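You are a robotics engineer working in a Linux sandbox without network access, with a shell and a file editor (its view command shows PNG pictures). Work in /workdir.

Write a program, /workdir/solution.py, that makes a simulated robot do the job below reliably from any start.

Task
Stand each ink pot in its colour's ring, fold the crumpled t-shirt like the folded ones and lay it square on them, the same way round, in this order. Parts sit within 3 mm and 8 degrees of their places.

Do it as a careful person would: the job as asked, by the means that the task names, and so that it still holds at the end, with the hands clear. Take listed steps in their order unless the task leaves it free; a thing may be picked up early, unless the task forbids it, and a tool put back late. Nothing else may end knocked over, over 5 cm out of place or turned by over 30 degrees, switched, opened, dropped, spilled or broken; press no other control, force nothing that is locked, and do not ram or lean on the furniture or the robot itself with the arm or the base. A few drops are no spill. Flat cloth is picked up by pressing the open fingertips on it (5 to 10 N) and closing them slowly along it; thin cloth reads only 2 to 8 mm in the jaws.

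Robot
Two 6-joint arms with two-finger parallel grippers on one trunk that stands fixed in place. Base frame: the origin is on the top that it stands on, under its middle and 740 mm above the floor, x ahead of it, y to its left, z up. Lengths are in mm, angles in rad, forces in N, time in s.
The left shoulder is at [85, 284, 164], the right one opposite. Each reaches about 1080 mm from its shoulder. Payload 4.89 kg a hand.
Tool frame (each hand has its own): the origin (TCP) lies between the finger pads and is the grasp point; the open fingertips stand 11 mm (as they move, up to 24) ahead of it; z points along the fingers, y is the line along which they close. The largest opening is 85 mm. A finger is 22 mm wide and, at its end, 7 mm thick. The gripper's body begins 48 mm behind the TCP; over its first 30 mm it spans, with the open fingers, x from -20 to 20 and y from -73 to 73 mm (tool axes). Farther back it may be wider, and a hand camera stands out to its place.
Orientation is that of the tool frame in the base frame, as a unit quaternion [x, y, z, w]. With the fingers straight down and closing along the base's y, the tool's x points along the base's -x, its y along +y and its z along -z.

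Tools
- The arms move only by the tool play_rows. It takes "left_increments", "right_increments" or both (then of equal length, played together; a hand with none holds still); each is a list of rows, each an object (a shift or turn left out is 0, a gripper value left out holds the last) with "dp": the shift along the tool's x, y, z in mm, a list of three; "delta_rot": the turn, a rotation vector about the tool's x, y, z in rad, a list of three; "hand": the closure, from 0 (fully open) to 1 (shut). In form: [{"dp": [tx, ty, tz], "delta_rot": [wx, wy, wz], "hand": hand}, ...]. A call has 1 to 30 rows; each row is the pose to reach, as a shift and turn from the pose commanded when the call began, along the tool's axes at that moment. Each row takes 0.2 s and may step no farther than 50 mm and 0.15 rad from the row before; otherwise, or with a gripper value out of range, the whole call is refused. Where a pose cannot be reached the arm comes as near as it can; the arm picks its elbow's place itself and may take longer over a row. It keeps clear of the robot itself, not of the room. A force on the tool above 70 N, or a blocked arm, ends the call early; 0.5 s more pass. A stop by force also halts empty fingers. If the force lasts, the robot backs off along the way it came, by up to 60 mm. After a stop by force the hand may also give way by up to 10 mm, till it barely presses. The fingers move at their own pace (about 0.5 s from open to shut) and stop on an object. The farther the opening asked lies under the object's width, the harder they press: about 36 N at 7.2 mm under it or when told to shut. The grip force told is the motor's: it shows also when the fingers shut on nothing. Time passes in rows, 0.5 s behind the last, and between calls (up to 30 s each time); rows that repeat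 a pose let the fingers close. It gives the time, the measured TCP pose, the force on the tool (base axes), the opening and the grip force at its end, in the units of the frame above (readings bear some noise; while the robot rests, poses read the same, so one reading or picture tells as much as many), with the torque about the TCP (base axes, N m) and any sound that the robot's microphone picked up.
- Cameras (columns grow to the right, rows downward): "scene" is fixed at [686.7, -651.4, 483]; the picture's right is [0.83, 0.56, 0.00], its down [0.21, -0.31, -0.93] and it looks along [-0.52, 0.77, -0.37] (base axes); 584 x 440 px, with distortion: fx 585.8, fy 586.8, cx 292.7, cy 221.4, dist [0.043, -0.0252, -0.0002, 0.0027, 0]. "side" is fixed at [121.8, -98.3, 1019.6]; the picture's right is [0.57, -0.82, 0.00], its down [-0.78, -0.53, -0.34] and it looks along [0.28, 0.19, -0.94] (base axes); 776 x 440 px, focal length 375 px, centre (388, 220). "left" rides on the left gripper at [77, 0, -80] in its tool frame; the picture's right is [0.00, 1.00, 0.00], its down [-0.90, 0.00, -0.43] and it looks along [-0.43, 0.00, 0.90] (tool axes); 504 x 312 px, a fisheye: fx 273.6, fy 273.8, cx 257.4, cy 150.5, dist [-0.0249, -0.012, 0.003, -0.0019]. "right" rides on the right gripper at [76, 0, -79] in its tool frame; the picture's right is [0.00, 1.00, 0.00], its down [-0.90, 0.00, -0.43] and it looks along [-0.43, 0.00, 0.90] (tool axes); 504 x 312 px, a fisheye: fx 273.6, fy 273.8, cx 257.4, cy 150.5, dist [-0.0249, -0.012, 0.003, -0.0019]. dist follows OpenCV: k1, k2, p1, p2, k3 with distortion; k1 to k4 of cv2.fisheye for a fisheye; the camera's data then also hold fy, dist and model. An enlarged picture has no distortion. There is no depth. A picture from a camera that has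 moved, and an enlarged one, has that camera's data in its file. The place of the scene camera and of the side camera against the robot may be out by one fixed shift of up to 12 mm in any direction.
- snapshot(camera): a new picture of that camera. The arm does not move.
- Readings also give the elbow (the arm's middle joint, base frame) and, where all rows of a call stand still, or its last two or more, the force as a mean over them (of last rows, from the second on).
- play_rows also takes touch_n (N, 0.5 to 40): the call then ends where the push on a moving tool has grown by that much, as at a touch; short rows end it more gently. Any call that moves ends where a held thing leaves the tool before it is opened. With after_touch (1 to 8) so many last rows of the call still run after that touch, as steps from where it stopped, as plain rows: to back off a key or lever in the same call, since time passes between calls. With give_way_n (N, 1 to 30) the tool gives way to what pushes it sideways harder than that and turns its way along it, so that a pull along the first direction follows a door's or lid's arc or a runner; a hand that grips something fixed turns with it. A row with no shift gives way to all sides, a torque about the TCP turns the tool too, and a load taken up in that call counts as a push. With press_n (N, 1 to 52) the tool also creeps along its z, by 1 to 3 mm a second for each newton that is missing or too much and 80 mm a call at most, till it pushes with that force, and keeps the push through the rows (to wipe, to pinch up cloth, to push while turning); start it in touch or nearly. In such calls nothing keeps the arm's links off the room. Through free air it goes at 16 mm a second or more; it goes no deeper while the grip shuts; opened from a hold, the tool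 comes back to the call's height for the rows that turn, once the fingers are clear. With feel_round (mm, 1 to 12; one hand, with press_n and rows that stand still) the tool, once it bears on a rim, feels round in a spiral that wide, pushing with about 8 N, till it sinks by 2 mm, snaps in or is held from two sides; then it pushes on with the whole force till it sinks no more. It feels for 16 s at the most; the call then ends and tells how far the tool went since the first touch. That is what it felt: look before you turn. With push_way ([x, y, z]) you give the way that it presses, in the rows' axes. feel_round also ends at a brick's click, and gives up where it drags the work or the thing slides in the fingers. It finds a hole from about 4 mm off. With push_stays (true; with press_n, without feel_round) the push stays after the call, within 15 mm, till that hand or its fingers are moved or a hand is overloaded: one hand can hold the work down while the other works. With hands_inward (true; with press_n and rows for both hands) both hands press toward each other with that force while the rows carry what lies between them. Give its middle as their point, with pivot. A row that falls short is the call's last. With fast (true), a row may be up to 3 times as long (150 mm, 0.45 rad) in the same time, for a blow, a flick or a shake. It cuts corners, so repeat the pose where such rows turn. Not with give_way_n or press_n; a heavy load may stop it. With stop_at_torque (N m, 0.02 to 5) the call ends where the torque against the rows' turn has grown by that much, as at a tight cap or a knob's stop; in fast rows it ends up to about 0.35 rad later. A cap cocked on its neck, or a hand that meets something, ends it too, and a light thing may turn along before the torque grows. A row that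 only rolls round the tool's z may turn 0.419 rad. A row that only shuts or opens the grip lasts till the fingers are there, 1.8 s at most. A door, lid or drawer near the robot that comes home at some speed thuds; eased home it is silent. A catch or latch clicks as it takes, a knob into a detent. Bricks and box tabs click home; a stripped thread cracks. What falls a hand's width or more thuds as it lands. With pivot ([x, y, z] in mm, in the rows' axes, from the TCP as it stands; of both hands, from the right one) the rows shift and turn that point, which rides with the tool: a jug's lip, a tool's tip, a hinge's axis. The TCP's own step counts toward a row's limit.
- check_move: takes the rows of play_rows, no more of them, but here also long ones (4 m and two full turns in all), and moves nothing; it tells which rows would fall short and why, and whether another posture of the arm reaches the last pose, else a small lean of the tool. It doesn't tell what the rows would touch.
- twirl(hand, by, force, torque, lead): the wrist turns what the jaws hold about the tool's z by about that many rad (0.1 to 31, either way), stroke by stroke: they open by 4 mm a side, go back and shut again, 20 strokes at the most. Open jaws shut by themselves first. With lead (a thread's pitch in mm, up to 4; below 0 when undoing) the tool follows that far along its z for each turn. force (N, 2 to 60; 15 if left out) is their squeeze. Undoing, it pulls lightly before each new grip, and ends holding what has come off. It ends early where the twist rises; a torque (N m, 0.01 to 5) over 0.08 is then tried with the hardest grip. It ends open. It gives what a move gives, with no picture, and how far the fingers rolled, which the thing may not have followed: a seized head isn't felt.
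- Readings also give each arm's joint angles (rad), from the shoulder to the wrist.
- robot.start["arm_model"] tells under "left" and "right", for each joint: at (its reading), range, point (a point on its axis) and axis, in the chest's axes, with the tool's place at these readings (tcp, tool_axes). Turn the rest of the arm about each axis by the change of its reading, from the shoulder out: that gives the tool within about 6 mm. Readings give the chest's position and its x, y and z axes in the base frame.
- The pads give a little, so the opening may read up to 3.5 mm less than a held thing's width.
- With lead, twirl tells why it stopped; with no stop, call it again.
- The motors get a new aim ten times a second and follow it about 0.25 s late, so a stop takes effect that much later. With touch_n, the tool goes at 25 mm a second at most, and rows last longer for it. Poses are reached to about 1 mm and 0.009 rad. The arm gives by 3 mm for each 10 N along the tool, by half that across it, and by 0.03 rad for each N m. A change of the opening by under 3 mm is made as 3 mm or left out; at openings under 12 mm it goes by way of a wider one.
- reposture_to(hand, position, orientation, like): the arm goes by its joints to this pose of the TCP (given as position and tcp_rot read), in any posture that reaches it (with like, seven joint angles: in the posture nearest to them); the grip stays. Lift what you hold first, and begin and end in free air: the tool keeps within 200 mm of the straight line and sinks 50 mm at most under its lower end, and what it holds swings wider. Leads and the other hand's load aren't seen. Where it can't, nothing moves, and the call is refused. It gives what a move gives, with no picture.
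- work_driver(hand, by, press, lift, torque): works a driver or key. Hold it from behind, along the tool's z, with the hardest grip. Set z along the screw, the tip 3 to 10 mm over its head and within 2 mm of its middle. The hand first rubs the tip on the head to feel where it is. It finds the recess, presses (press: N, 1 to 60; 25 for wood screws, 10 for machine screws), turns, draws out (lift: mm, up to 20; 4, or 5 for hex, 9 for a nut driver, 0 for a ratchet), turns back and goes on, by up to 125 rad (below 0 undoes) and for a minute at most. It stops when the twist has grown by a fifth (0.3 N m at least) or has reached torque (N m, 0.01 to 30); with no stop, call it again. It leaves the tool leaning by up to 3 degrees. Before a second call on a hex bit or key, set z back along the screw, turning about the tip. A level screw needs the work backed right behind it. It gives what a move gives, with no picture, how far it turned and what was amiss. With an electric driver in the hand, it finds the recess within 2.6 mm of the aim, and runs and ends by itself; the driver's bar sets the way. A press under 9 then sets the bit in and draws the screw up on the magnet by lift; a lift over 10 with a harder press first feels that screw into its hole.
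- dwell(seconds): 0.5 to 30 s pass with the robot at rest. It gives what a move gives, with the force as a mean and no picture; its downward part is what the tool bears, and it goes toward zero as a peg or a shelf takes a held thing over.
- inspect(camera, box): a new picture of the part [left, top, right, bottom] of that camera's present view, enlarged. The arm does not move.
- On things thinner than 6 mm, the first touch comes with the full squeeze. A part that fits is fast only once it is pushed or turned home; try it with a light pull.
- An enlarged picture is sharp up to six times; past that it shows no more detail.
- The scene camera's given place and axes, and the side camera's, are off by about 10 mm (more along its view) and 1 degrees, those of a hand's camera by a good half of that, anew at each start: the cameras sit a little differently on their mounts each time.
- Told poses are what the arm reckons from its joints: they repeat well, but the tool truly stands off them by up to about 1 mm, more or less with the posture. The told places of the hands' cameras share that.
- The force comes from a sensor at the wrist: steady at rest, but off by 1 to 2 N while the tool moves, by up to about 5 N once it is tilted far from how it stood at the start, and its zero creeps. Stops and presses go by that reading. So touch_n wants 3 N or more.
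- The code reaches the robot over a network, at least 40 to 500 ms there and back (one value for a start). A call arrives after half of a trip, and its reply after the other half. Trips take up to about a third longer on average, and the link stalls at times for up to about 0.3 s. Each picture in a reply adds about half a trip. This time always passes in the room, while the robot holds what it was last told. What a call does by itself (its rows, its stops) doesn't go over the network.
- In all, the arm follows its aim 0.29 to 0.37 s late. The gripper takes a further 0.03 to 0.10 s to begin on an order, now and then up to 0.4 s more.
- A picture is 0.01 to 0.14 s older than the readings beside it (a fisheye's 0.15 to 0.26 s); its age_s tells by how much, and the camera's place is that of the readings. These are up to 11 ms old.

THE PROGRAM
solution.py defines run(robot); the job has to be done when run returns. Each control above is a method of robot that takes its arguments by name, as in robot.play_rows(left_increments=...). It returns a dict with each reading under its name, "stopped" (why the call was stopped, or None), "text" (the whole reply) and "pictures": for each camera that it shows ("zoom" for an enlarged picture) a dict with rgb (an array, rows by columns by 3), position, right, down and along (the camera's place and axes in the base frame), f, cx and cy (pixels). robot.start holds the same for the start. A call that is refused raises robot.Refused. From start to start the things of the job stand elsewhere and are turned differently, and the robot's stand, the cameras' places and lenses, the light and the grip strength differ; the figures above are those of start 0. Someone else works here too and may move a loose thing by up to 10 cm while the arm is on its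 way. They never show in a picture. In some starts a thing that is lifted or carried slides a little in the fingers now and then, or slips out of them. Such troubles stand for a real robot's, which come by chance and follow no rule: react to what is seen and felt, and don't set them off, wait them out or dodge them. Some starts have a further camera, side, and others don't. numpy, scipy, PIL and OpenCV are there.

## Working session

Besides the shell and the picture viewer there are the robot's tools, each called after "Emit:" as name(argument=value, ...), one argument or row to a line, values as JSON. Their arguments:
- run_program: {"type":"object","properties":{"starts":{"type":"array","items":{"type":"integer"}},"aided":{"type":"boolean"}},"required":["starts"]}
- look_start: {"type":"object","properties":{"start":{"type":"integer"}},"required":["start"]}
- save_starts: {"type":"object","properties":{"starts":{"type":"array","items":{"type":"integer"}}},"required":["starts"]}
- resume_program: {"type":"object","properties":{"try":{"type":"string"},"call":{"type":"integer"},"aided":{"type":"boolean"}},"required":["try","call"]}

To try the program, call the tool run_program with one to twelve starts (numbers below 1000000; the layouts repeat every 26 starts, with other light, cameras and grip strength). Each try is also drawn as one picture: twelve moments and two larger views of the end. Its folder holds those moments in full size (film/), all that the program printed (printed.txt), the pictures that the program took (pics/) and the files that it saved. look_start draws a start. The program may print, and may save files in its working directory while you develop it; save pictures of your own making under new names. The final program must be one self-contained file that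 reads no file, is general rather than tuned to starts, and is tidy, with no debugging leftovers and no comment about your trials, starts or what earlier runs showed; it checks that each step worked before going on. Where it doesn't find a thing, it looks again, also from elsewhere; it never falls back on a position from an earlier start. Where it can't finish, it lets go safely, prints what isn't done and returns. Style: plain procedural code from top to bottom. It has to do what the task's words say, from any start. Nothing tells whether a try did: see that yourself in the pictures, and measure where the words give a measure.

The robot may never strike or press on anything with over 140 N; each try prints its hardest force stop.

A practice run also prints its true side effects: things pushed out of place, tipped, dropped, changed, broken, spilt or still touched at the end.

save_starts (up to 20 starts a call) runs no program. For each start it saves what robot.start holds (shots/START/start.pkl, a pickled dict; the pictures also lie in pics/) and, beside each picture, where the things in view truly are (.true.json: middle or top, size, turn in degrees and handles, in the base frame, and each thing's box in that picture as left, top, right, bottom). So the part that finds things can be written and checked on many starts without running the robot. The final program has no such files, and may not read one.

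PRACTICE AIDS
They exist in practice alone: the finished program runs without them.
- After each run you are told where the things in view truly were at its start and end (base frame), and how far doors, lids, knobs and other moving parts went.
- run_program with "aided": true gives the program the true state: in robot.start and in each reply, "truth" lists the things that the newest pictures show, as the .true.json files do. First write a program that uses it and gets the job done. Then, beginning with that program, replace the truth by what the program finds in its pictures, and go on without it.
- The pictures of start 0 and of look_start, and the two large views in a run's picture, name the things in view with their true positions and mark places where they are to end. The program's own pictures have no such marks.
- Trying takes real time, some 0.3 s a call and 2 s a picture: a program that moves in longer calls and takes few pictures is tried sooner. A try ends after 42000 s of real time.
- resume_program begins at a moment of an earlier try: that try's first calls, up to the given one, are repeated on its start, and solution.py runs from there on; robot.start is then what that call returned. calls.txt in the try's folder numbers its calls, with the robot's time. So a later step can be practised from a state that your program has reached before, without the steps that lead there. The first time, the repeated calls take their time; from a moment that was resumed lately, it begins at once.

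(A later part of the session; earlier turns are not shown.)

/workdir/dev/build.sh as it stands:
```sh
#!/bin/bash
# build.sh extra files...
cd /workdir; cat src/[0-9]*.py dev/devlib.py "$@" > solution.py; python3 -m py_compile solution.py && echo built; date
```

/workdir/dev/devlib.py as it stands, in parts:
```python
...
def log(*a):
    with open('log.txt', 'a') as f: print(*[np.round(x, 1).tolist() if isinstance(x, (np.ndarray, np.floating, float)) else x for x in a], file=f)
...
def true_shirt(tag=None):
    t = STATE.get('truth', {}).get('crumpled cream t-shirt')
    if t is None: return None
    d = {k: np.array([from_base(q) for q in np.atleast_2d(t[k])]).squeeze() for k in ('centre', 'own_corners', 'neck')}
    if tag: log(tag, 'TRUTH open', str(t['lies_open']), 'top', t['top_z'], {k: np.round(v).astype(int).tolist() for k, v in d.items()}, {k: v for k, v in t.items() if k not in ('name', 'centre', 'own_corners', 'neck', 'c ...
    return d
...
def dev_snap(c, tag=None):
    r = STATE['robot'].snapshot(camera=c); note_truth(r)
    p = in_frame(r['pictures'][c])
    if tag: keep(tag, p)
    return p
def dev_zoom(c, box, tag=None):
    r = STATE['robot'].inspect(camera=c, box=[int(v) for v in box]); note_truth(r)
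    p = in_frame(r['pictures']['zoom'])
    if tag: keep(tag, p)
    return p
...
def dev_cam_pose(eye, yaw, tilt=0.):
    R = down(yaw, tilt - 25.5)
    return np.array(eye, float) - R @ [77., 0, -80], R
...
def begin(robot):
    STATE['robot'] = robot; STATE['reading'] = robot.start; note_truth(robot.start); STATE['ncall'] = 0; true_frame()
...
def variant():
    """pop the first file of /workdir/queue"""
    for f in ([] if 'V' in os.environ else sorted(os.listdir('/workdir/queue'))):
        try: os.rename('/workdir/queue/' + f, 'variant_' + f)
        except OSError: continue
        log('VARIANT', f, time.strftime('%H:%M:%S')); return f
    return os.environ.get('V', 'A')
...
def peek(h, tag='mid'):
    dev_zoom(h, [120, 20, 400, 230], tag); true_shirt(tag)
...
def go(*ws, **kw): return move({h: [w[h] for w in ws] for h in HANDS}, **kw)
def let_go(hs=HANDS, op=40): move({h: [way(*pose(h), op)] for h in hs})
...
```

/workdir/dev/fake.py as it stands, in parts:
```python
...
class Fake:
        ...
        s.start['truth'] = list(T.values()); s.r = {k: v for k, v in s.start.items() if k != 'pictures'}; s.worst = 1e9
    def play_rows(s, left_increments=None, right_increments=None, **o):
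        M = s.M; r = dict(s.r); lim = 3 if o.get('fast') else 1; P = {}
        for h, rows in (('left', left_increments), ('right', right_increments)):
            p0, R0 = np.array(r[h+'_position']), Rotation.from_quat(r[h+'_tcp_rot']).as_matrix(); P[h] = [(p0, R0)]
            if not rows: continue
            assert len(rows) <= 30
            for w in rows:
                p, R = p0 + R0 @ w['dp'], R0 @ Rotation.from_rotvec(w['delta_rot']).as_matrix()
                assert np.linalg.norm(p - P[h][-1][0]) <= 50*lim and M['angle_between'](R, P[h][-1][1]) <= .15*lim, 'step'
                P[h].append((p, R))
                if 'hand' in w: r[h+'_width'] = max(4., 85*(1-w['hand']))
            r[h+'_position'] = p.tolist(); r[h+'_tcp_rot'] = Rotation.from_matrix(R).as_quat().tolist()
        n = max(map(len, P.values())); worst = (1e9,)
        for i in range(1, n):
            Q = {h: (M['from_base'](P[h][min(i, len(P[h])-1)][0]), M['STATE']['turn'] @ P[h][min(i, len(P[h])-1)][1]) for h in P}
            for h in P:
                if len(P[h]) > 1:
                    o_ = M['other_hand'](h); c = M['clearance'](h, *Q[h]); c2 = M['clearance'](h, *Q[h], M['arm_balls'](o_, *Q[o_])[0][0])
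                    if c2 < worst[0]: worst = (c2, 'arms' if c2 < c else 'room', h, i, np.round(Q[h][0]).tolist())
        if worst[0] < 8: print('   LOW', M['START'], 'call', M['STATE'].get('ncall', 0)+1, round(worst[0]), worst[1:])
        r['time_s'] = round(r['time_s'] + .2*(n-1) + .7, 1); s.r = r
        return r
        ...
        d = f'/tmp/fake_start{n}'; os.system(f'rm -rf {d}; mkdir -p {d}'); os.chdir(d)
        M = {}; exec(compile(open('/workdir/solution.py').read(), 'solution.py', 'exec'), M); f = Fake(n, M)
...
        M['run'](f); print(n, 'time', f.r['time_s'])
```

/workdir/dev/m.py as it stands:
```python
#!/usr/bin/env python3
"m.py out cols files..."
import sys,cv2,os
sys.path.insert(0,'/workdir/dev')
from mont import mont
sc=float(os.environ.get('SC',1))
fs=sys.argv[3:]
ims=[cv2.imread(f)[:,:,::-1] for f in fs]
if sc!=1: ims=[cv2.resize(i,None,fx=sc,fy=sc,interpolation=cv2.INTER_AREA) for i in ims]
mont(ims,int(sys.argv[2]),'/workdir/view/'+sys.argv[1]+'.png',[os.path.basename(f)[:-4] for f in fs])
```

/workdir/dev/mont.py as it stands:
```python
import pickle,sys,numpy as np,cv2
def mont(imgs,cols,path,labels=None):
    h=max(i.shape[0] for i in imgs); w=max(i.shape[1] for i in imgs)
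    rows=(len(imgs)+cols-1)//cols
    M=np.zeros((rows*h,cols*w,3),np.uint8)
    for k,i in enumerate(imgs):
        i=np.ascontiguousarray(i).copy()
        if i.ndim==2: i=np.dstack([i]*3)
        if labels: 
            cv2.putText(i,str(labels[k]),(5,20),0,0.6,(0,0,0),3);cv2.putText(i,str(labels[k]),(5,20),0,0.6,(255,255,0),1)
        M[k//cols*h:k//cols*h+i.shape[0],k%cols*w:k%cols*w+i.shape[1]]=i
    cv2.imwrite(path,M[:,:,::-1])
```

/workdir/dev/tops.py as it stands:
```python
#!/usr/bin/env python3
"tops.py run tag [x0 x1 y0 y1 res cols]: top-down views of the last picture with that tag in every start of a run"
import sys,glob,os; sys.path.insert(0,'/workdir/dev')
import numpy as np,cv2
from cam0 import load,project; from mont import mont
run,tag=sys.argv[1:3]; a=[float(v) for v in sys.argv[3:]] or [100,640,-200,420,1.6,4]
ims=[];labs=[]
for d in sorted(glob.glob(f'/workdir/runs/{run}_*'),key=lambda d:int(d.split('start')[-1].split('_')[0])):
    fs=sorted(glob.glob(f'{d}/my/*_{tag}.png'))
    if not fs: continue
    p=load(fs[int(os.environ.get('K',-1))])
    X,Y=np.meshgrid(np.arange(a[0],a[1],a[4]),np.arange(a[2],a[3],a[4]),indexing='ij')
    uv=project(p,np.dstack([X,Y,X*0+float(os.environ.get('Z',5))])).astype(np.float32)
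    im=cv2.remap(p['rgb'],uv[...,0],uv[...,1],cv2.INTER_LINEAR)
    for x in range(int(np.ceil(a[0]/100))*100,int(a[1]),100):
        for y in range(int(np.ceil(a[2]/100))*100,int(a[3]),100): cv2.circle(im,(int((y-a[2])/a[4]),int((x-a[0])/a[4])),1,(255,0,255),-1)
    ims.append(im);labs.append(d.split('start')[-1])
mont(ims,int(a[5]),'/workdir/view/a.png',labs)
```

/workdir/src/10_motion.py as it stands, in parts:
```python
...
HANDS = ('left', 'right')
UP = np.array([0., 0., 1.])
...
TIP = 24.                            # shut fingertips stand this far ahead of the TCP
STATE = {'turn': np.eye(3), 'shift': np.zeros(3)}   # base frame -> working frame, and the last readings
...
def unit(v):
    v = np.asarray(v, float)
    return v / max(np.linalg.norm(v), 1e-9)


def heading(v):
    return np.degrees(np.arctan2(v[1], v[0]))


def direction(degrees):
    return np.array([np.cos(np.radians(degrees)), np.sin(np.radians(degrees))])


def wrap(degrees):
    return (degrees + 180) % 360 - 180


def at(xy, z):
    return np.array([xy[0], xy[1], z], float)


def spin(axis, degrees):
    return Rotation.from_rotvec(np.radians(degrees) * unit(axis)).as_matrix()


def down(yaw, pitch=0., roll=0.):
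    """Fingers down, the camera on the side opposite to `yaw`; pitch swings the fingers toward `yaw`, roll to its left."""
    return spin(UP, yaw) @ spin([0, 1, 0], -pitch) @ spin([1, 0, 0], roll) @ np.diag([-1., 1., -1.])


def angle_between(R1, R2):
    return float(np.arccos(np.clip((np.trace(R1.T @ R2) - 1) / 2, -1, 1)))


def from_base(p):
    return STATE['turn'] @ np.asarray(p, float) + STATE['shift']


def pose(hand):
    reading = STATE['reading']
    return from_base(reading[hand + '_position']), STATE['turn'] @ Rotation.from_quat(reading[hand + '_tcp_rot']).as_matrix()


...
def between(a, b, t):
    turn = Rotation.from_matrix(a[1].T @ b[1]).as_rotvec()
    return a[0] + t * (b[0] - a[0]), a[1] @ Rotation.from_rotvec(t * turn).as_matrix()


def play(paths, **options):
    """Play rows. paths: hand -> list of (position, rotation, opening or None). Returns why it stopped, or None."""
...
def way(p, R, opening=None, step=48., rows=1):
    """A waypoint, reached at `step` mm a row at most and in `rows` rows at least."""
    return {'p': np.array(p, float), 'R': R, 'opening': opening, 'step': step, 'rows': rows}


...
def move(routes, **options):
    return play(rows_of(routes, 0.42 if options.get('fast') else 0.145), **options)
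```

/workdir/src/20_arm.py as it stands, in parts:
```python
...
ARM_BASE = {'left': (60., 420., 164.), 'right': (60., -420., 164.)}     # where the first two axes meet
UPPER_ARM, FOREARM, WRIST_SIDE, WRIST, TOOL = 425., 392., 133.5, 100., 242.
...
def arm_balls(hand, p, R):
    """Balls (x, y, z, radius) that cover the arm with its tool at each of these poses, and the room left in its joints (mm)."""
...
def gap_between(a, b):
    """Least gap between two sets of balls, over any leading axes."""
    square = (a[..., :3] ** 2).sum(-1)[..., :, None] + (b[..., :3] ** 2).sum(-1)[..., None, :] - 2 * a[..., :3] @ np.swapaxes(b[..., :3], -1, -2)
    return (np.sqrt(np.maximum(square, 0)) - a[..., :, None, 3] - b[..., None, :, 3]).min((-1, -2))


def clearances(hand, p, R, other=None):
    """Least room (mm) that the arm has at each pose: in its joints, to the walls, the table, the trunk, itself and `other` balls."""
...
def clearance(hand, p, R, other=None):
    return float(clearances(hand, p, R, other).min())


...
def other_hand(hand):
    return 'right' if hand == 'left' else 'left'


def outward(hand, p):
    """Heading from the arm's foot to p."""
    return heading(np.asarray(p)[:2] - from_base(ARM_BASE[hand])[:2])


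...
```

```bash
cd /workdir; cat > src/25_plan.py <<'E'

# ---------------------------------------------------------------- finding poses and paths that leave room

ROOM = 22.                           # mm of clearance that counts as ample


def tilt_to(z):
    """The shortest turn from fingers-down to fingers along z."""
    return spin(np.cross(-UP, z), np.degrees(np.arccos(np.clip(-z[2], -1, 1))))


def swing_of(hand, wrist):
    """Heading of the arm's plane, and the wrist's bearing and distance from the arm's foot."""
    d = (wrist - from_base(ARM_BASE[hand]))[:2]
    radius = max(np.linalg.norm(d), WRIST_SIDE + 1)
    return heading(d) + (1 if hand == 'left' else -1) * np.degrees(np.arcsin(WRIST_SIDE / radius)), heading(d), radius


def arc(hand, a, b):
    """Closely spaced poses from a to b that go round the arm's foot and never wind the wrist through its stop."""
    ends = []
    for p, R in (a, b):
        wrist = p - TOOL * R[:, 2]
        swing, bearing, radius = swing_of(hand, wrist)
        ahead = heading(STATE['turn'][:, 0])
        ends.append(np.r_[wrap(bearing - ahead) + ahead, radius, p[2], wrap(heading(-(tilt_to(R[:, 2]).T @ R)[:, 0]) - swing), R[:, 2]])
    poses = []
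    for t in np.linspace(0, 1, 41)[1:-1]:
        bearing, radius, z, twist, *along = ends[0] + t * (ends[1] - ends[0])
        wrist, along = at(from_base(ARM_BASE[hand])[:2] + radius * direction(bearing), 0), unit(along)
        poses.append((at(wrist + TOOL * along, z), tilt_to(along) @ down(swing_of(hand, wrist)[0] + twist)))
    return poses + [b]


def spaced(poses, count=None):
    """Rows along a chain of poses, as few as the row limits allow or `count` of them."""
    cost = [max(np.linalg.norm(b[0] - a[0]) / 47, angle_between(a[1], b[1]) / 0.142, 1e-6) for a, b in zip(poses, poses[1:])]
    marks = np.r_[0, np.cumsum(cost)]
    rows = []
    for mark in np.linspace(0, marks[-1], (count or int(np.ceil(marks[-1]))) + 1)[1:]:
        k = min(np.searchsorted(marks, mark, 'right'), len(cost)) - 1
        rows.append(between(poses[k], poses[k + 1], (mark - marks[k]) / cost[k]))
    return rows


def chain_to(hand, start, goal, floor):
    """Poses from start to goal: straight up to `floor`, across, and straight down."""
    up, over = [(at(p, max(p[2], floor)), R) for p, R in (start, goal)]
    return [start, up] + arc(hand, up, over) + [goal]


def room_along(paths):
    """Least clearance while the hands play these rows together."""
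    rows = {hand: paths.get(hand) or [pose(hand)] for hand in HANDS}
    p, R = [{hand: np.array([row[k] for row in rows[hand]]) for hand in HANDS} for k in (0, 1)]
    return min(clearance(hand, p[hand], R[hand], arm_balls(other_hand(hand), p[other_hand(hand)], R[other_hand(hand)])[0]) for hand in paths)


def rest_pose(hand):
    """Out of the way, on the arm's own side."""
    ahead = heading(STATE['turn'][:, 0]) + (5 if hand == 'left' else -15)
    return at(from_base(ARM_BASE[hand])[:2] + 480 * direction(ahead), 260), down(ahead)


def travel(goals, floor=110., openings=None):
    """Bring the hands to their goals (hand -> position, rotation) through free air, together or one after the other."""
    now = {hand: pose(hand) for hand in HANDS}

    def stages():
        for height in (floor, floor + 120):
            yield [(goals, height)]
            for first in HANDS if len(goals) == 2 else ():
                yield [({first: goals[first]}, height), ({other_hand(first): goals[other_hand(first)]}, height)]
        for first in HANDS:
            second = other_hand(first)
            yield [({hand: goal}, floor) for hand, goal in ((first, rest_pose(first)), (second, goals.get(second)), (first, goals.get(first))) if goal]

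    best = None
    for plan in stages():
        where, paths = dict(now), {hand: [] for hand in HANDS}
        for targets, height in plan:
            chains = {hand: chain_to(hand, where[hand], goal, height) for hand, goal in targets.items()}
            count = max(len(spaced(chain)) for chain in chains.values())
            for hand in HANDS:
                paths[hand] += spaced(chains[hand], count) if hand in chains else [where[hand]] * count
            where.update(targets)
        paths = {hand: paths[hand] for hand in HANDS if any(hand in targets for targets, _ in plan)}
        if all(hand in paths for hand in goals):
            room = room_along(paths)
            if best is None or room > best[0] + 3:
                best = room, paths
            if room >= min(10, room_along({hand: path[:1] + path[-1:] for hand, path in paths.items()}) - 3):
                break
    log('   travel room', best[0])  # DEV
    gaps = openings or {}
    return play({hand: [(p, R, gaps.get(hand) if k >= min(2, len(path) - 1) else None) for k, (p, R) in enumerate(path)] for hand, path in best[1].items()})


def tip_pose(tip, R):
    """The pose at which the lowest edge of the shut fingertips is as high as `tip`, and their middle is over it."""
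    return np.asarray(tip, float) - TIP * R[..., 2] + UP * 11 * abs(R[..., 2, :1]), R


PINCH_TILTS = np.array([(pitch, 0) for pitch in (0, 8, -8, 16, -16, 24, -24, 32, -32, 42, -42)])
CARRY_TILTS = np.array([(pitch, roll) for pitch in (0, 12, -12, 25, -25, 42, -42) for roll in (0, 20, -20, 40, -40)])


def plan_grips(tracks, closing, pinched=1):
    """Which hand takes which track (fingertip positions, the first `pinched` on the cloth), and how it leans along it.
    `closing` is the heading along which each hand's fingers close. Returns a cost and hand -> poses."""
    options = {}
    for k, track in enumerate(tracks):
        for hand in HANDS:
            for yaw in (closing[k] + 90, closing[k] - 90):
                frames = []
                for n, tip in enumerate(track):
                    tilts = PINCH_TILTS if n < pinched else CARRY_TILTS
                    p, R = tip_pose(tip, spin(UP, yaw) @ (PINCH_TURNS if n < pinched else CARRY_TURNS))
                    cost = np.hypot(*tilts.T) * (0.5 if n < pinched else 0.15) + 3 * np.maximum(ROOM - clearances(hand, p, R), 0)
                    keep = np.argsort(cost)[:12]
                    frames.append((cost[keep], p[keep], R[keep], arm_balls(hand, p[keep], R[keep])[0]))
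                    if cost.min() > 150:
                        break
                else:
                    turn = abs(wrap(yaw - outward(hand, track[0]))) / 30
                    options.setdefault((k, hand), []).append((turn, frames))
    best = 1e9, None
    for hands in (HANDS, HANDS[::-1]):
        for turn0, first in options.get((0, hands[0]), []):
            for turn1, second in options.get((1, hands[1]), []):
                costs, poses = [], ([], [])
                for a, b in zip(first, second):
                    total = a[0][:, None] + b[0][None] + 3 * np.maximum(ROOM - gap_between(a[3][:, None], b[3][None]), 0)
                    i, j = np.unravel_index(total.argmin(), total.shape)
                    costs.append(total[i, j])
                    poses[0].append((a[1][i], a[2][i]))
                    poses[1].append((b[1][j], b[2][j]))
                cost = max(costs) + 0.2 * np.mean(costs) + turn0 + turn1
                if cost < best[0]:
                    best = cost, dict(zip(hands, poses))
    return best


PINCH_TURNS = np.array([down(0, *tilt) for tilt in PINCH_TILTS])
CARRY_TURNS = np.array([down(0, *tilt) for tilt in CARRY_TILTS])
E
cat >> dev/devlib.py <<'E'
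def look_top(c, tag='top', z=520):
    p, R = dev_cam_pose([c[0] + 30, c[1], z], 20)
    travel({'left': (p, R), 'right': (np.array([500., -230, 220]), down(60))}, openings={'left': 85})
    dev_zoom('left', [110, 0, 400, 260], tag); return true_shirt(tag)
def grip_pair(tracks, closing, op=32, deep=0., base=0.):
    cost, G = plan_grips(tracks, closing)
    log('plan', cost, {h: [np.round(np.r_[p, R[:2, 2] * 57]).astype(int).tolist() for p, R in G[h]] for h in G})
    travel({h: (G[h][0][0] + 50 * UP, G[h][0][1]) for h in G}, 90, {h: op for h in G})
    move({h: [way(p + 10 * UP, R, step=40), way(p - deep * UP, R, step=6), way(p + (1.5 - deep) * UP, R, 0)] for h, ((p, R), *_) in G.items()})
    return G
def carry(G, first=1, last=None, step=30, **kw):
    return move({h: [way(p, R, step=step) for p, R in G[h][first:last]] for h in G}, **kw)
def shirt_frame(t):
    hem = t['own_corners'][:2, :2].mean(0); neck = t['neck'][:2]; U = unit(neck - hem); V = np.array([-U[1], U[0]])
    F = lambda u, v, z=0.: at(neck + u * U + v * V, z); inv = lambda p: np.array([(p[:2] - neck) @ U, (p[:2] - neck) @ V])
    q = np.array([inv(p) for p in t['own_corners']]); log('uv', q)
    hems = sorted(q[:2], key=lambda a: -a[1]); tips = sorted(q[2:], key=lambda a: -a[1])
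    return F, heading(U), dict(zip((1, -1), hems)), dict(zip((1, -1), tips))
E
cat > dev/x2.py <<'E'
def run(robot):
    begin(robot); v = variant()
    def pair(x, z, span=410, yc=170, **kw):
        return {h: way([x, yc + s * span / 2, z], down(0), **kw) for h, s in (('left', 1), ('right', -1))}
    go(*[pair(x, z, step=149) for x, z in ((480, 390), (540, 360), (540, 290), (440, 220), (295, 190), (300, 60), (335, 36))], fast=True)
    let_go(op=45)
    t = look_top((350, 170))
    if not os.environ.get('V'):
        hem = t['own_corners'][:2, :2]; V = unit(hem[np.argmax(hem[:, 1])] - hem[np.argmin(hem[:, 1])]); U = np.array([V[1], -V[0]]); neck = t['neck'][:2]
    else: neck, U, V = np.array([232., 165]), np.array([1., 0]), np.array([0., 1])
    yc = 145
    path = [(300, 120), (440, 440), (440, 490), (310, 490), (180, 480), (180, 450), (215, 350), (300, 245), (385, 160), (460, 85), (520, 35), (550, 12)]
    G = grip_pair([[at(neck + 22 * U + s * 105 * V, 0)] + [[x, yc + s * 105, z] for x, z in path] for s in (1, -1)], [0, 0])
    peek('left')
    carry(G, 1, 4, 48); dev_snap('scene', 'mid'); true_shirt('hang')
    carry(G, 4, None, 149, fast=True); let_go()
    t = look_top((350, yc))
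    if os.environ.get('V'): t = {'own_corners': np.array([[135., 0, 0], [135, 290, 0], [485, 375, 0], [485, -85, 0]]), 'neck': np.array([560., 145, 0])}
    for s in (1, -1):
        F, a, hems, tips = shirt_frame(t)
        tracks = []
        for u, e in ((hems[s][0] + 18, abs(hems[s][1])), (tips[s][0] - 18, abs(tips[s][1]) - 10)):
            r = e - 12 - 92
            tracks.append([F(u, s * (e - 10))] + [F(u, s * (92 + k * r), z * r + 8 + 8 * (k < 0)) for k, z in ((0.6, 0.5), (0, 0.8), (-0.6, 0.5), (-1, 0))])
        G = grip_pair(tracks, [a + 90] * 2)
        carry(G); dev_snap('scene', 'mid'); let_go(op=30)
        t1 = look_top((350, yc))
        if not os.environ.get('V'):
            # keep the centre line: the folded side's corners have moved
            F0 = F; d = t1['neck'] - t['neck']; log('neck moved', d)
            keep_ = [k for k in range(4) if s * ((t['own_corners'][k] - t['neck'])[:2] @ direction(a + 90)) < 0]
            new = t['own_corners'] + d
            if s == 1: new[keep_] = t1['own_corners'][keep_]
            t = {'neck': t1['neck'], 'own_corners': new}
    F, a, hems, tips = shirt_frame(t); L = -(hems[1][0] + hems[-1][0]) / 2; r = L / 2 - 10
    G = grip_pair([[F(-12, s * 68, 1)] + [F(-L / 2 + k * r, s * 68, z * r + 10 + 15 * (k < 0)) for k, z in ((0.7, 0.4), (0, 0.85), (-0.7, 0.45), (-1, 0))] for s in (1, -1)], [a, a], op=36)
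    peek('left'); carry(G, 1, 3, 40); dev_snap('scene', 'mid'); carry(G, 3, None, 40); let_go(op=30)
    look_top((300, yc))
E
dev/build.sh dev/x2.py; sed -i "s/    def play_rows(s, left_increments=None, right_increments=None, \*\*o):/    def play_rows(s, left_increments=None, right_increments=None, **o):\n        if os.environ.get('AT') and not hasattr(s, 'at'): pass/" dev/fake.py; cat >> dev/fake.py <<'E'
E
python3 - <<'E'
import re
s=open('/workdir/dev/fake.py').read()
s=s.replace("        if os.environ.get('AT') and not hasattr(s, 'at'): pass\n","")
s=s.replace("f = Fake(n, M); M['run'](f)","f = Fake(n, M)\n        if os.environ.get('AT'):\n            M['true_frame'](n); S = M['STATE']\n            for h, p in zip(('left', 'right'), eval(os.environ['AT'])):\n                for d in (f.start, f.r): d[h+'_position'] = (S['turn'].T @ (p - S['shift'])).tolist(); d[h+'_tcp_rot'] = Rotation.from_matrix(S['turn'].T @ M['down'](0)).as_quat().tolist()\n        M['run'](f)")
open('/workdir/dev/fake.py','w').write(s)
E
AT="[(400,375,400),(400,-35,400)]" V=A python3 dev/fake.py 1; grep -v TRUTH /tmp/fake_start1/log.txt | cut -c1-330
```

```text
built
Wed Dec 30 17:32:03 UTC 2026
1 time 63.7
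  #1 t=2.1 real=0 rows=7 {'fast': True} l:[335, 375, 36] err=0.0 F=[0.0, 0.0, 0.0] w=85.2 g=0.3 r:[335, -35, 36] err=0.0 F=[0.0, 0.0, 0.0] w=85.2 g=0.1  
  #2 t=3.0 real=0 rows=1  l:[335, 375, 36] err=0.0 F=[0.0, 0.0, 0.0] w=45.0 g=0.3 r:[335, -35, 36] err=0.0 F=[0.0, 0.0, 0.0] w=45.0 g=0.1  
   travel room 112.0
  #3 t=5.7 real=0 rows=10  l:[413, 182, 415] err=0.0 F=[0.0, 0.0, 0.0] w=85.0 g=0.3 r:[500, -230, 220] err=0.0 F=[0.0, 0.0, 0.0] w=45.0 g=0.1  
plan 6.8 {'left': [[254, 270, 24, 0, 0], [300, 250, 144, 0, 0], [440, 250, 464, 0, 0], [440, 250, 514, 0, 0], [310, 250, 514, 0, 0], [180, 250, 504, 0, 0], [180, 250, 474, 0, 0], [215, 255, 376, 0, -12], [300, 250, 269, 0, 0], [385, 250, 184, 0, 0], [460, 250, 109, 0, 0], [520, 250, 59, 0, 0], [550, 250, 36, 0, 0]], 'right': [[2
   travel room 34.6
  #5 t=8.4 real=0 rows=10  l:[254, 270, 74] err=0.0 F=[0.0, 0.0, 0.0] w=32.0 g=0.3 r:[254, 57, 75] err=0.0 F=[0.0, 0.0, 0.0] w=32.0 g=0.1  
  #6 t=10.1 real=0 rows=5  l:[254, 270, 26] err=0.0 F=[0.0, 0.0, 0.0] w=4.0 g=0.3 r:[254, 57, 27] err=0.0 F=[0.0, 0.0, 0.0] w=4.0 g=0.1  
  #8 t=13.4 real=0 rows=13  l:[440, 250, 514] err=0.0 F=[0.0, 0.0, 0.0] w=4.0 g=0.3 r:[440, 35, 516] err=0.0 F=[0.0, 0.0, 0.0] w=4.0 g=0.1  
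  #10 t=15.9 real=0 rows=9 {'fast': True} l:[550, 250, 36] err=0.0 F=[0.0, 0.0, 0.0] w=4.0 g=0.3 r:[550, 35, 38] err=0.0 F=[0.0, 0.0, 0.0] w=4.0 g=0.1  
  #11 t=16.8 real=0 rows=1  l:[550, 250, 36] err=0.0 F=[0.0, 0.0, 0.0] w=40.0 g=0.3 r:[550, 35, 38] err=0.0 F=[0.0, 0.0, 0.0] w=40.0 g=0.1  
   travel room 37.3
  #12 t=19.7 real=0 rows=11  l:[413, 157, 415] err=0.0 F=[0.0, 0.0, 0.0] w=85.0 g=0.3 r:[500, -230, 220] err=0.0 F=[0.0, 0.0, 0.0] w=40.0 g=0.1  
uv [[-425.0, -145.0], [-425.0, 145.0], [-75.0, 230.0], [-75.0, -230.0]]
plan 33.0 {'right': [[166, 280, 26, -30, 0], [153, 253, 51, 0, 19], [153, 229, 63, 0, 19], [153, 212, 60, 0, 0], [153, 196, 40, 0, 0]], 'left': [[477, 355, 26, -23, 0], [467, 307, 90, 0, 0], [467, 237, 125, 0, 0], [472, 176, 98, -11, -19], [472, 129, 40, -11, -19]]}
   travel room 10.1
  #14 t=23.6 real=1 rows=16  l:[477, 355, 76] err=0.0 F=[0.0, 0.0, 0.0] w=32.0 g=0.3 r:[166, 280, 76] err=0.0 F=[0.0, 0.0, 0.0] w=32.0 g=0.1  
  #15 t=25.3 real=1 rows=5  r:[166, 280, 28] err=0.0 F=[0.0, 0.0, 0.0] w=4.0 g=0.1 l:[477, 355, 28] err=0.0 F=[0.0, 0.0, 0.0] w=4.0 g=0.3  
  #16 t=28.8 real=1 rows=14  r:[153, 196, 40] err=0.0 F=[0.0, 0.0, 0.0] w=4.0 g=0.1 l:[472, 129, 40] err=0.0 F=[0.0, 0.0, 0.0] w=4.0 g=0.3  
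  #18 t=29.7 real=1 rows=1  l:[472, 129, 40] err=0.0 F=[0.0, 0.0, 0.0] w=30.000000000000007 g=0.3 r:[153, 196, 40] err=0.0 F=[0.0, 0.0, 0.0] w=30.000000000000007 g=0.1  
   travel room 11.8
  #19 t=35.6 real=1 rows=26  l:[413, 157, 415] err=0.0 F=[0.0, 0.0, 0.0] w=85.0 g=0.3 r:[500, -230, 220] err=0.0 F=[0.0, 0.0, 0.0] w=30.000000000000007 g=0.1  
uv [[-425.0, -145.0], [-425.0, 145.0], [-75.0, 230.0], [-75.0, -230.0]]
plan 10.9 {'right': [[153, 10, 24, 0, 0], [153, 28, 52, 0, 0], [153, 53, 65, 0, 0], [153, 78, 60, 0, 0], [153, 94, 40, 0, 0]], 'left': [[474, -65, 26, -16, 0], [472, -8, 90, -11, -19], [472, 53, 127, -12, 0], [472, 123, 100, -12, 0], [472, 169, 42, -12, 0]]}
   travel room 19.1
  #21 t=41.3 real=1 rows=25  l:[474, -65, 76] err=0.0 F=[0.0, 0.0, 0.0] w=32.0 g=0.3 r:[153, 10, 74] err=0.0 F=[0.0, 0.0, 0.0] w=32.0 g=0.1  
  #22 t=43.0 real=1 rows=5  r:[153, 10, 26] err=0.0 F=[0.0, 0.0, 0.0] w=4.0 g=0.1 l:[474, -65, 28] err=0.0 F=[0.0, 0.0, 0.0] w=4.0 g=0.3  
  #23 t=46.1 real=1 rows=12  r:[153, 94, 40] err=0.0 F=[0.0, 0.0, 0.0] w=4.0 g=0.1 l:[472, 169, 42] err=0.0 F=[0.0, 0.0, 0.0] w=4.0 g=0.3  
  #25 t=47.0 real=1 rows=1  l:[472, 169, 42] err=0.0 F=[0.0, 0.0, 0.0] w=30.000000000000007 g=0.3 r:[153, 94, 40] err=0.0 F=[0.0, 0.0, 0.0] w=30.000000000000007 g=0.1  
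   travel room 24.0
  #26 t=51.1 real=1 rows=17  l:[413, 157, 415] err=0.0 F=[0.0, 0.0, 0.0] w=85.0 g=0.3 r:[500, -230, 220] err=0.0 F=[0.0, 0.0, 0.0] w=30.000000000000007 g=0.1  
uv [[-425.0, -145.0], [-425.0, 145.0], [-75.0, 230.0], [-75.0, -230.0]]
plan 20.1 {'left': [[548, 213, 25, 0, 0], [489, 218, 117, 0, -12], [348, 218, 208, 0, -12], [206, 218, 142, 0, -12], [145, 218, 51, 0, -12]], 'right': [[548, 64, 27, 0, 30], [489, 67, 117, 0, 24], [348, 67, 209, 0, 24], [206, 67, 143, 0, 24], [145, 67, 51, 0, 24]]}
   travel room 27.7
  #28 t=53.8 real=1 rows=10  l:[548, 213, 75] err=0.0 F=[0.0, 0.0, 0.0] w=36.00000000000001 g=0.3 r:[548, 64, 77] err=0.0 F=[0.0, 0.0, 0.0] w=36.00000000000001 g=0.1  
  #29 t=55.3 real=1 rows=4  l:[548, 213, 26] err=0.0 F=[0.0, 0.0, 0.0] w=4.0 g=0.3 r:[548, 64, 29] err=0.0 F=[0.0, 0.0, 0.0] w=4.0 g=0.1  
  #31 t=57.6 real=1 rows=8  l:[348, 218, 208] err=0.0 F=[0.0, 0.0, 0.0] w=4.0 g=0.3 r:[348, 67, 209] err=0.0 F=[0.0, 0.0, 0.0] w=4.0 g=0.1  
  #33 t=59.7 real=1 rows=7  l:[145, 218, 51] err=0.0 F=[0.0, 0.0, 0.0] w=4.0 g=0.3 r:[145, 67, 51] err=0.0 F=[0.0, 0.0, 0.0] w=4.0 g=0.1  
  #34 t=60.6 real=1 rows=1  l:[145, 218, 51] err=0.0 F=[0.0, 0.0, 0.0] w=30.000000000000007 g=0.3 r:[145, 67, 51] err=0.0 F=[0.0, 0.0, 0.0] w=30.000000000000007 g=0.1  
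   travel room 24.7
  #35 t=63.7 real=1 rows=12  l:[363, 157, 415] err=0.0 F=[0.0, 0.0, 0.0] w=85.0 g=0.3 r:[500, -230, 220] err=0.0 F=[0.0, 0.0, 0.0] w=30.000000000000007 g=0.1  
```

Emit:
resume_program(
  try="007_start1",
  call=51,
  aided=true,
)

```text
start 1: the program ran to its end; ended at 160 s after 36 calls; force stops 2, the hardest at 163 N; side effects: none; picture: runs/018_start1/film.png
truly, at the start (base frame, mm): red ink pot middle [381.0, 58.0, 25.0], turned 75.0 degrees; orange ink pot middle [442.0, -134.0, 25.0], turned -171.0 degrees; green ink pot middle [552.0, 36.0, 25.0], turned 86.0 degrees; teal ink pot middle [452.0, 34.0, 25.0], turned 47.0 degrees; black ink pot middle [499.0, -10.0, 25.0], turned 166.0 degrees; crumpled cream t-shirt middle [588.0, 244.0, 21.0], its own corners (two of the hem, then the upper outer ends) [[618.0, 215.0, 3.0], [639.0, 226.0, 2.0], [631.0, 330.0, 1.0], [629.0, 113.0, 2.0]], the middle of its top edge [561.0, 202.0, 1.0], 29% lying open; folded cream t-shirt middle [832.0, 532.0, 31.0], turned 46.0 degrees; folded cream t-shirt middle [822.0, 537.0, 10.0], turned 44.0 degrees
truly, at the end (base frame, mm): red ink pot middle [362.0, -113.0, 30.0], turned 74.0 degrees; orange ink pot middle [324.0, -74.0, 30.0], turned -171.0 degrees; green ink pot middle [285.0, -36.0, 30.0], turned 41.0 degrees; teal ink pot middle [247.0, 2.0, 30.0], turned 47.0 degrees; black ink pot middle [209.0, 41.0, 30.0], turned 163.0 degrees; crumpled cream t-shirt middle [539.0, 368.0, 18.0], its own corners (two of the hem, then the upper outer ends) [[476.0, 424.0, 2.0], [517.0, 463.0, 3.0], [565.0, 425.0, 9.0], [440.0, 268.0, 12.0]], the middle of its top edge [596.0, 398.0, 33.0], 27% lying open;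 ink pot rack middle [285.0, -36.0, 10.0], turned 45.0 degrees
```

```bash
cd /workdir; for d in runs/018*; do grep -v '^plan\|travel' $d/log.txt | cut -c1-190; done; SC=0.62 python3 dev/m.py a 4 runs/018*/my/*.png
```

```text
  #1 t=92.7 real=944 rows=7 {'fast': True} l:[335, 375, 36] err=0.7 F=[0.0, -2.1, 0.0] w=5.2 g=31.1 r:[336, -34, 37] err=1.3 F=[-0.1, 1.9, 0.1] w=6.4 g=5.6  
  #2 t=95.0 real=1009 rows=1  l:[336, 374, 36] err=0.5 F=[0.0, -0.4, -0.4] w=45.2 g=0.0 r:[335, -35, 36] err=1.9 F=[0.2, -0.1, 0.5] w=45.6 g=0.1  
  #3 t=97.9 real=1055 rows=10  l:[413, 182, 414] err=0.3 F=[-0.4, -0.6, 0.4] w=85.2 g=0.0 r:[500, -230, 221] err=0.6 F=[-0.3, -0.6, 0.4] w=45.6 g=0.0  
top TRUTH open 0.53 top 38.0 {'centre': [335, 171, 9], 'own_corners': [[465, 16, 2], [455, 327, 2], [328, 379, 5], [349, -57, 4]], 'neck': [236, 160, 2]} {}
  #5 t=101.0 real=1069 rows=10  l:[254, 264, 74] err=1.4 F=[0.4, -0.6, -0.2] w=32.4 g=0.1 r:[261, 52, 74] err=1.0 F=[0.4, -0.8, 0.0] w=32.4 g=0.0  
  #6 t=103.2 real=1123 rows=4  l:[255, 267, 27] err=2.0 F=[0.7, -0.8, 5.5] w=3.2 g=30.6 r:[261, 54, 30] err=3.5 F=[1.6, -0.8, 7.5] w=0.0 g=24.7  
mid TRUTH open 0.53 top 37.0 {'centre': [325, 168, 9], 'own_corners': [[446, 6, 2], [454, 319, 2], [319, 374, 2], [342, -58, 4]], 'neck': [226, 167, 2]} {}
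  #8 t=106.7 real=1323 rows=13  l:[440, 248, 512] err=2.9 F=[0.1, -0.8, -0.9] w=3.2 g=30.6 r:[440, 37, 512] err=4.0 F=[-0.1, -0.1, -0.5] w=0.0 g=25.2  
hang TRUTH open 0.1 top 499.0 {'centre': [442, 234, 265], 'own_corners': [[431, 247, 22], [441, 311, 101], [402, 237, 381], [432, 181, 151]], 'neck': [402, 227, 404]} {}
  #10 t=110.3 real=1559 rows=9 {'fast': True} l:[551, 250, 36] err=1.0 F=[-0.4, -0.8, 0.2] w=3.2 g=30.2 r:[550, 36, 38] err=1.4 F=[-0.8, -0.2, 0.1] w=0.0 g=25.3  
  #11 t=111.9 real=1605 rows=1  l:[551, 250, 36] err=0.0 F=[0.1, -0.7, 0.2] w=40.0 g=0.1 r:[550, 36, 38] err=0.0 F=[-0.8, -0.6, 0.2] w=40.0 g=0.1  
  #12 t=116.0 real=1642 rows=11  l:[413, 157, 414] err=0.3 F=[-0.4, -0.3, 0.5] w=85.2 g=0.1 r:[499, -230, 219] err=1.3 F=[-0.1, 0.6, 0.1] w=40.0 g=0.0  
top TRUTH open 0.45 top 44.0 {'centre': [344, 239, 12], 'own_corners': [[184, 275, 2], [180, 309, 20], [435, 254, 24], [245, 145, 16]], 'neck': [497, 163, 2]} {}
uv [[-332.5, -14.9], [-349.3, 14.9], [-91.9, 60.1], [-226.8, -112.2]]
  #14 t=119.5 real=1657 rows=13  l:[193, 295, 74] err=1.4 F=[0.0, -0.1, 0.1] w=32.4 g=0.1 r:[412, 242, 74] err=0.8 F=[-0.1, -0.3, 0.7] w=32.0 g=0.2  
  #15 t=122.1 real=1752 rows=5  l:[193, 294, 31] err=5.5 F=[0.6, -1.6, 13.7] w=7.2 g=4.8 r:[411, 243, 32] err=6.3 F=[-0.8, -2.5, 11.6] w=4.8 g=7.4  
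  #16 t=123.2 real=1805 rows=10  l:[200, 310, 31] err=158.7 F=[2.0, 3.0, 5.4] w=4.8 g=19.8 r:[413, 251, 33] err=87.9 F=[0.3, 1.0, 5.2] w=4.0 g=5.4 stopped in row 3 (left hand): the force on 
  #18 t=125.8 real=1925 rows=1  l:[200, 310, 31] err=0.5 F=[0.3, -0.4, 1.1] w=29.6 g=0.0 r:[413, 251, 33] err=0.1 F=[0.1, 0.5, 1.3] w=30.0 g=0.0  
  #19 t=130.2 real=1968 rows=14  l:[413, 157, 412] err=3.1 F=[-0.6, -0.5, 0.8] w=85.2 g=0.1 r:[501, -230, 219] err=1.4 F=[-0.1, 0.1, 0.3] w=30.0 g=0.0  
top TRUTH open 0.45 top 34.0 {'centre': [349, 252, 10], 'own_corners': [[185, 281, 2], [185, 335, 6], [439, 266, 15], [254, 166, 12]], 'neck': [499, 175, 2]} {}
neck moved [2.1, 12.0, 0.0]
uv [[-330.9, -18.1], [-349.1, 18.1], [-91.4, 60.9], [-224.4, -99.6]]
  #21 t=134.9 real=1988 rows=18  l:[199, 286, 77] err=1.1 F=[0.4, -0.8, -0.9] w=32.4 g=0.0 r:[253, 187, 76] err=1.2 F=[-0.3, -0.3, -0.4] w=32.8 g=0.0  
  #22 t=137.6 real=2073 rows=5  l:[199, 287, 32] err=4.2 F=[-0.5, -3.6, 12.6] w=4.8 g=31.0 r:[254, 188, 28] err=0.5 F=[-0.3, -0.6, 0.1] w=0.0 g=25.2  
  #23 t=138.9 real=2133 rows=23  l:[203, 284, 32] err=161.4 F=[0.1, -1.1, 5.8] w=4.4 g=31.1 r:[247, 183, 27] err=17.9 F=[0.4, -0.6, 1.9] w=0.0 g=24.7 stopped in row 4 (left hand): the force 
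  #25 t=141.7 real=2250 rows=1  l:[203, 284, 33] err=1.4 F=[-0.1, -0.8, 0.3] w=30.4 g=0.1 r:[247, 183, 28] err=0.8 F=[-0.2, -0.9, 3.9] w=30.4 g=0.2  
  #26 t=146.2 real=2302 rows=19  l:[415, 159, 409] err=6.1 F=[-0.5, -1.1, 1.2] w=85.2 g=0.1 r:[500, -230, 218] err=2.0 F=[0.2, 0.2, 0.5] w=30.0 g=0.1  
top TRUTH open 0.45 top 34.0 {'centre': [348, 253, 10], 'own_corners': [[187, 283, 2], [190, 340, 2], [437, 266, 14], [255, 164, 12]], 'neck': [499, 175, 2]} {}
neck moved [0.0, 0.0, 0.0]
uv [[-330.9, -18.1], [-349.1, 18.1], [-91.4, 60.9], [-224.4, -99.6]]
  #28 t=148.8 real=2317 rows=8  l:[513, 242, 75] err=1.1 F=[0.0, -0.7, 0.0] w=36.4 g=0.1 r:[458, 105, 79] err=1.5 F=[-0.4, -0.9, 0.0] w=36.0 g=0.0  
  #29 t=151.2 real=2401 rows=5  l:[514, 243, 29] err=2.3 F=[0.3, -0.4, 4.6] w=6.4 g=3.9 r:[459, 105, 28] err=1.0 F=[-0.6, -0.7, -0.2] w=0.0 g=24.6  
mid TRUTH open 0.45 top 34.0 {'centre': [356, 251, 10], 'own_corners': [[190, 284, 2], [197, 339, 2], [447, 264, 15], [257, 165, 13]], 'neck': [506, 174, 3]} {}
  #31 t=153.4 real=2498 rows=7  l:[368, 306, 170] err=2.3 F=[0.2, -0.5, -0.3] w=3.2 g=30.5 r:[313, 166, 172] err=0.5 F=[-0.1, -0.8, -0.4] w=0.0 g=25.0  
  #33 t=155.6 real=2594 rows=7  l:[220, 367, 50] err=1.4 F=[0.2, -0.9, 0.4] w=3.2 g=30.9 r:[163, 225, 52] err=0.8 F=[-0.2, -0.8, 0.0] w=0.0 g=25.1  
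  #34 t=156.8 real=2624 rows=1  l:[220, 367, 50] err=0.1 F=[-0.1, -0.5, 0.2] w=30.0 g=0.0 r:[163, 225, 52] err=0.3 F=[-0.5, -0.8, 0.1] w=30.0 g=0.2  
  #35 t=160.3 real=2663 rows=14  l:[363, 156, 414] err=0.9 F=[-0.1, -0.2, 0.7] w=85.2 g=0.1 r:[499, -230, 221] err=1.1 F=[-0.1, -0.2, 0.6] w=30.0 g=0.0  
top TRUTH open 0.27 top 59.0 {'centre': [271, 290, 18], 'own_corners': [[187, 285, 2], [188, 342, 3], [249, 349, 9], [272, 150, 12]], 'neck': [290, 352, 33]} {}
```

View /workdir/view/a.png

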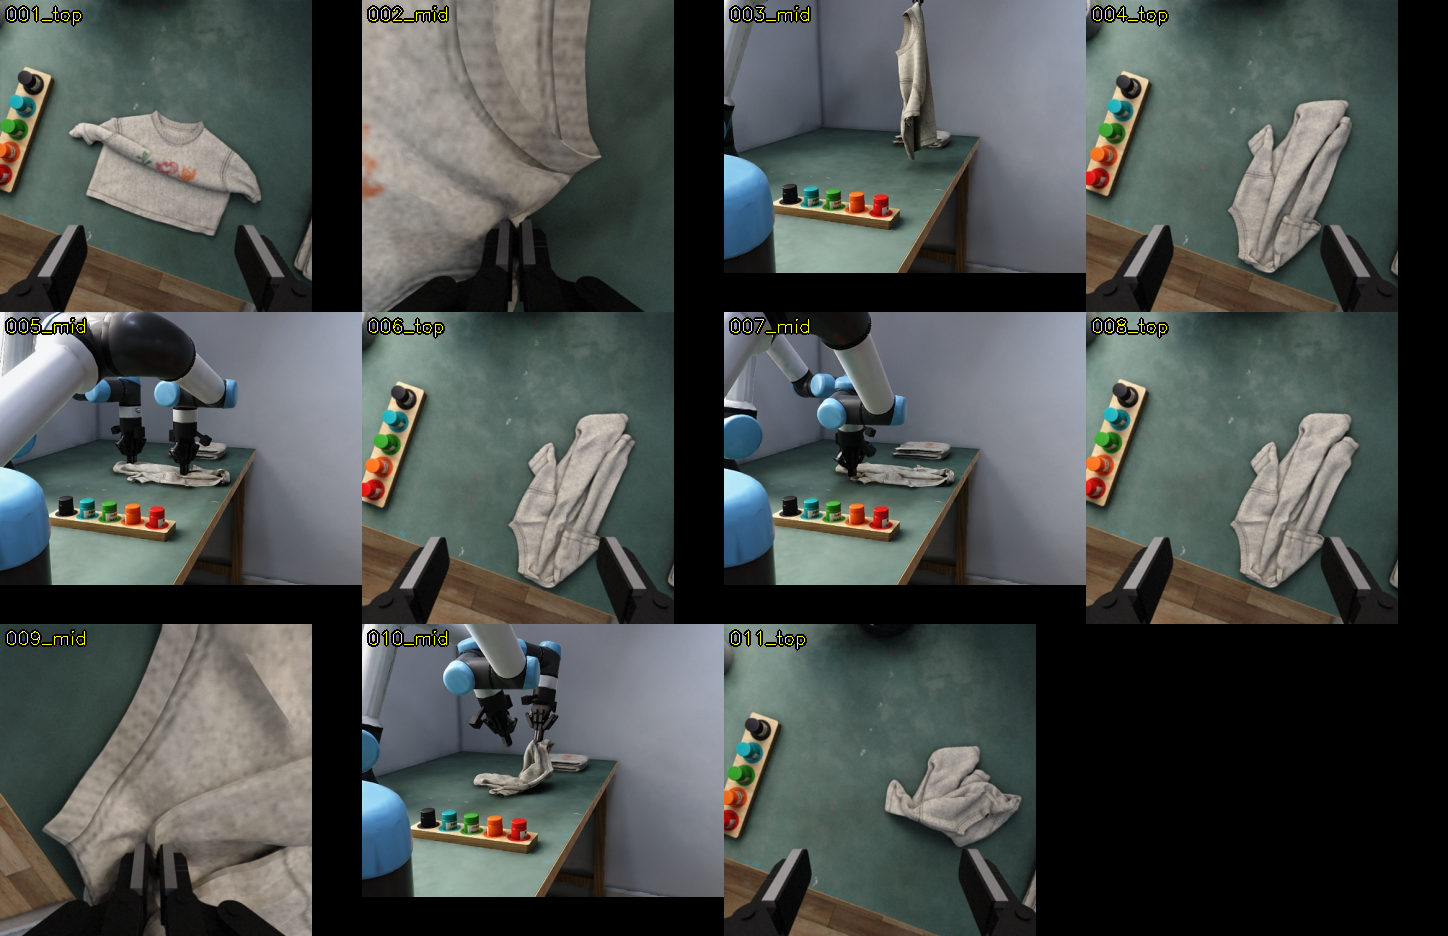

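```bash
cd /workdir
K=0 python3 dev/tops.py 018 top 190 400 -80 400 0.6 1; grep '^plan' runs/018*/log.txt | head -1 | grep -o "'right.*" | cut -c1-100
```

```text
'right': [[261, 53, 25, 0, 8], [300, 35, 146, 0, 12], [440, 35, 466, 0, 12], [440, 35, 516, 0, 12], 
```

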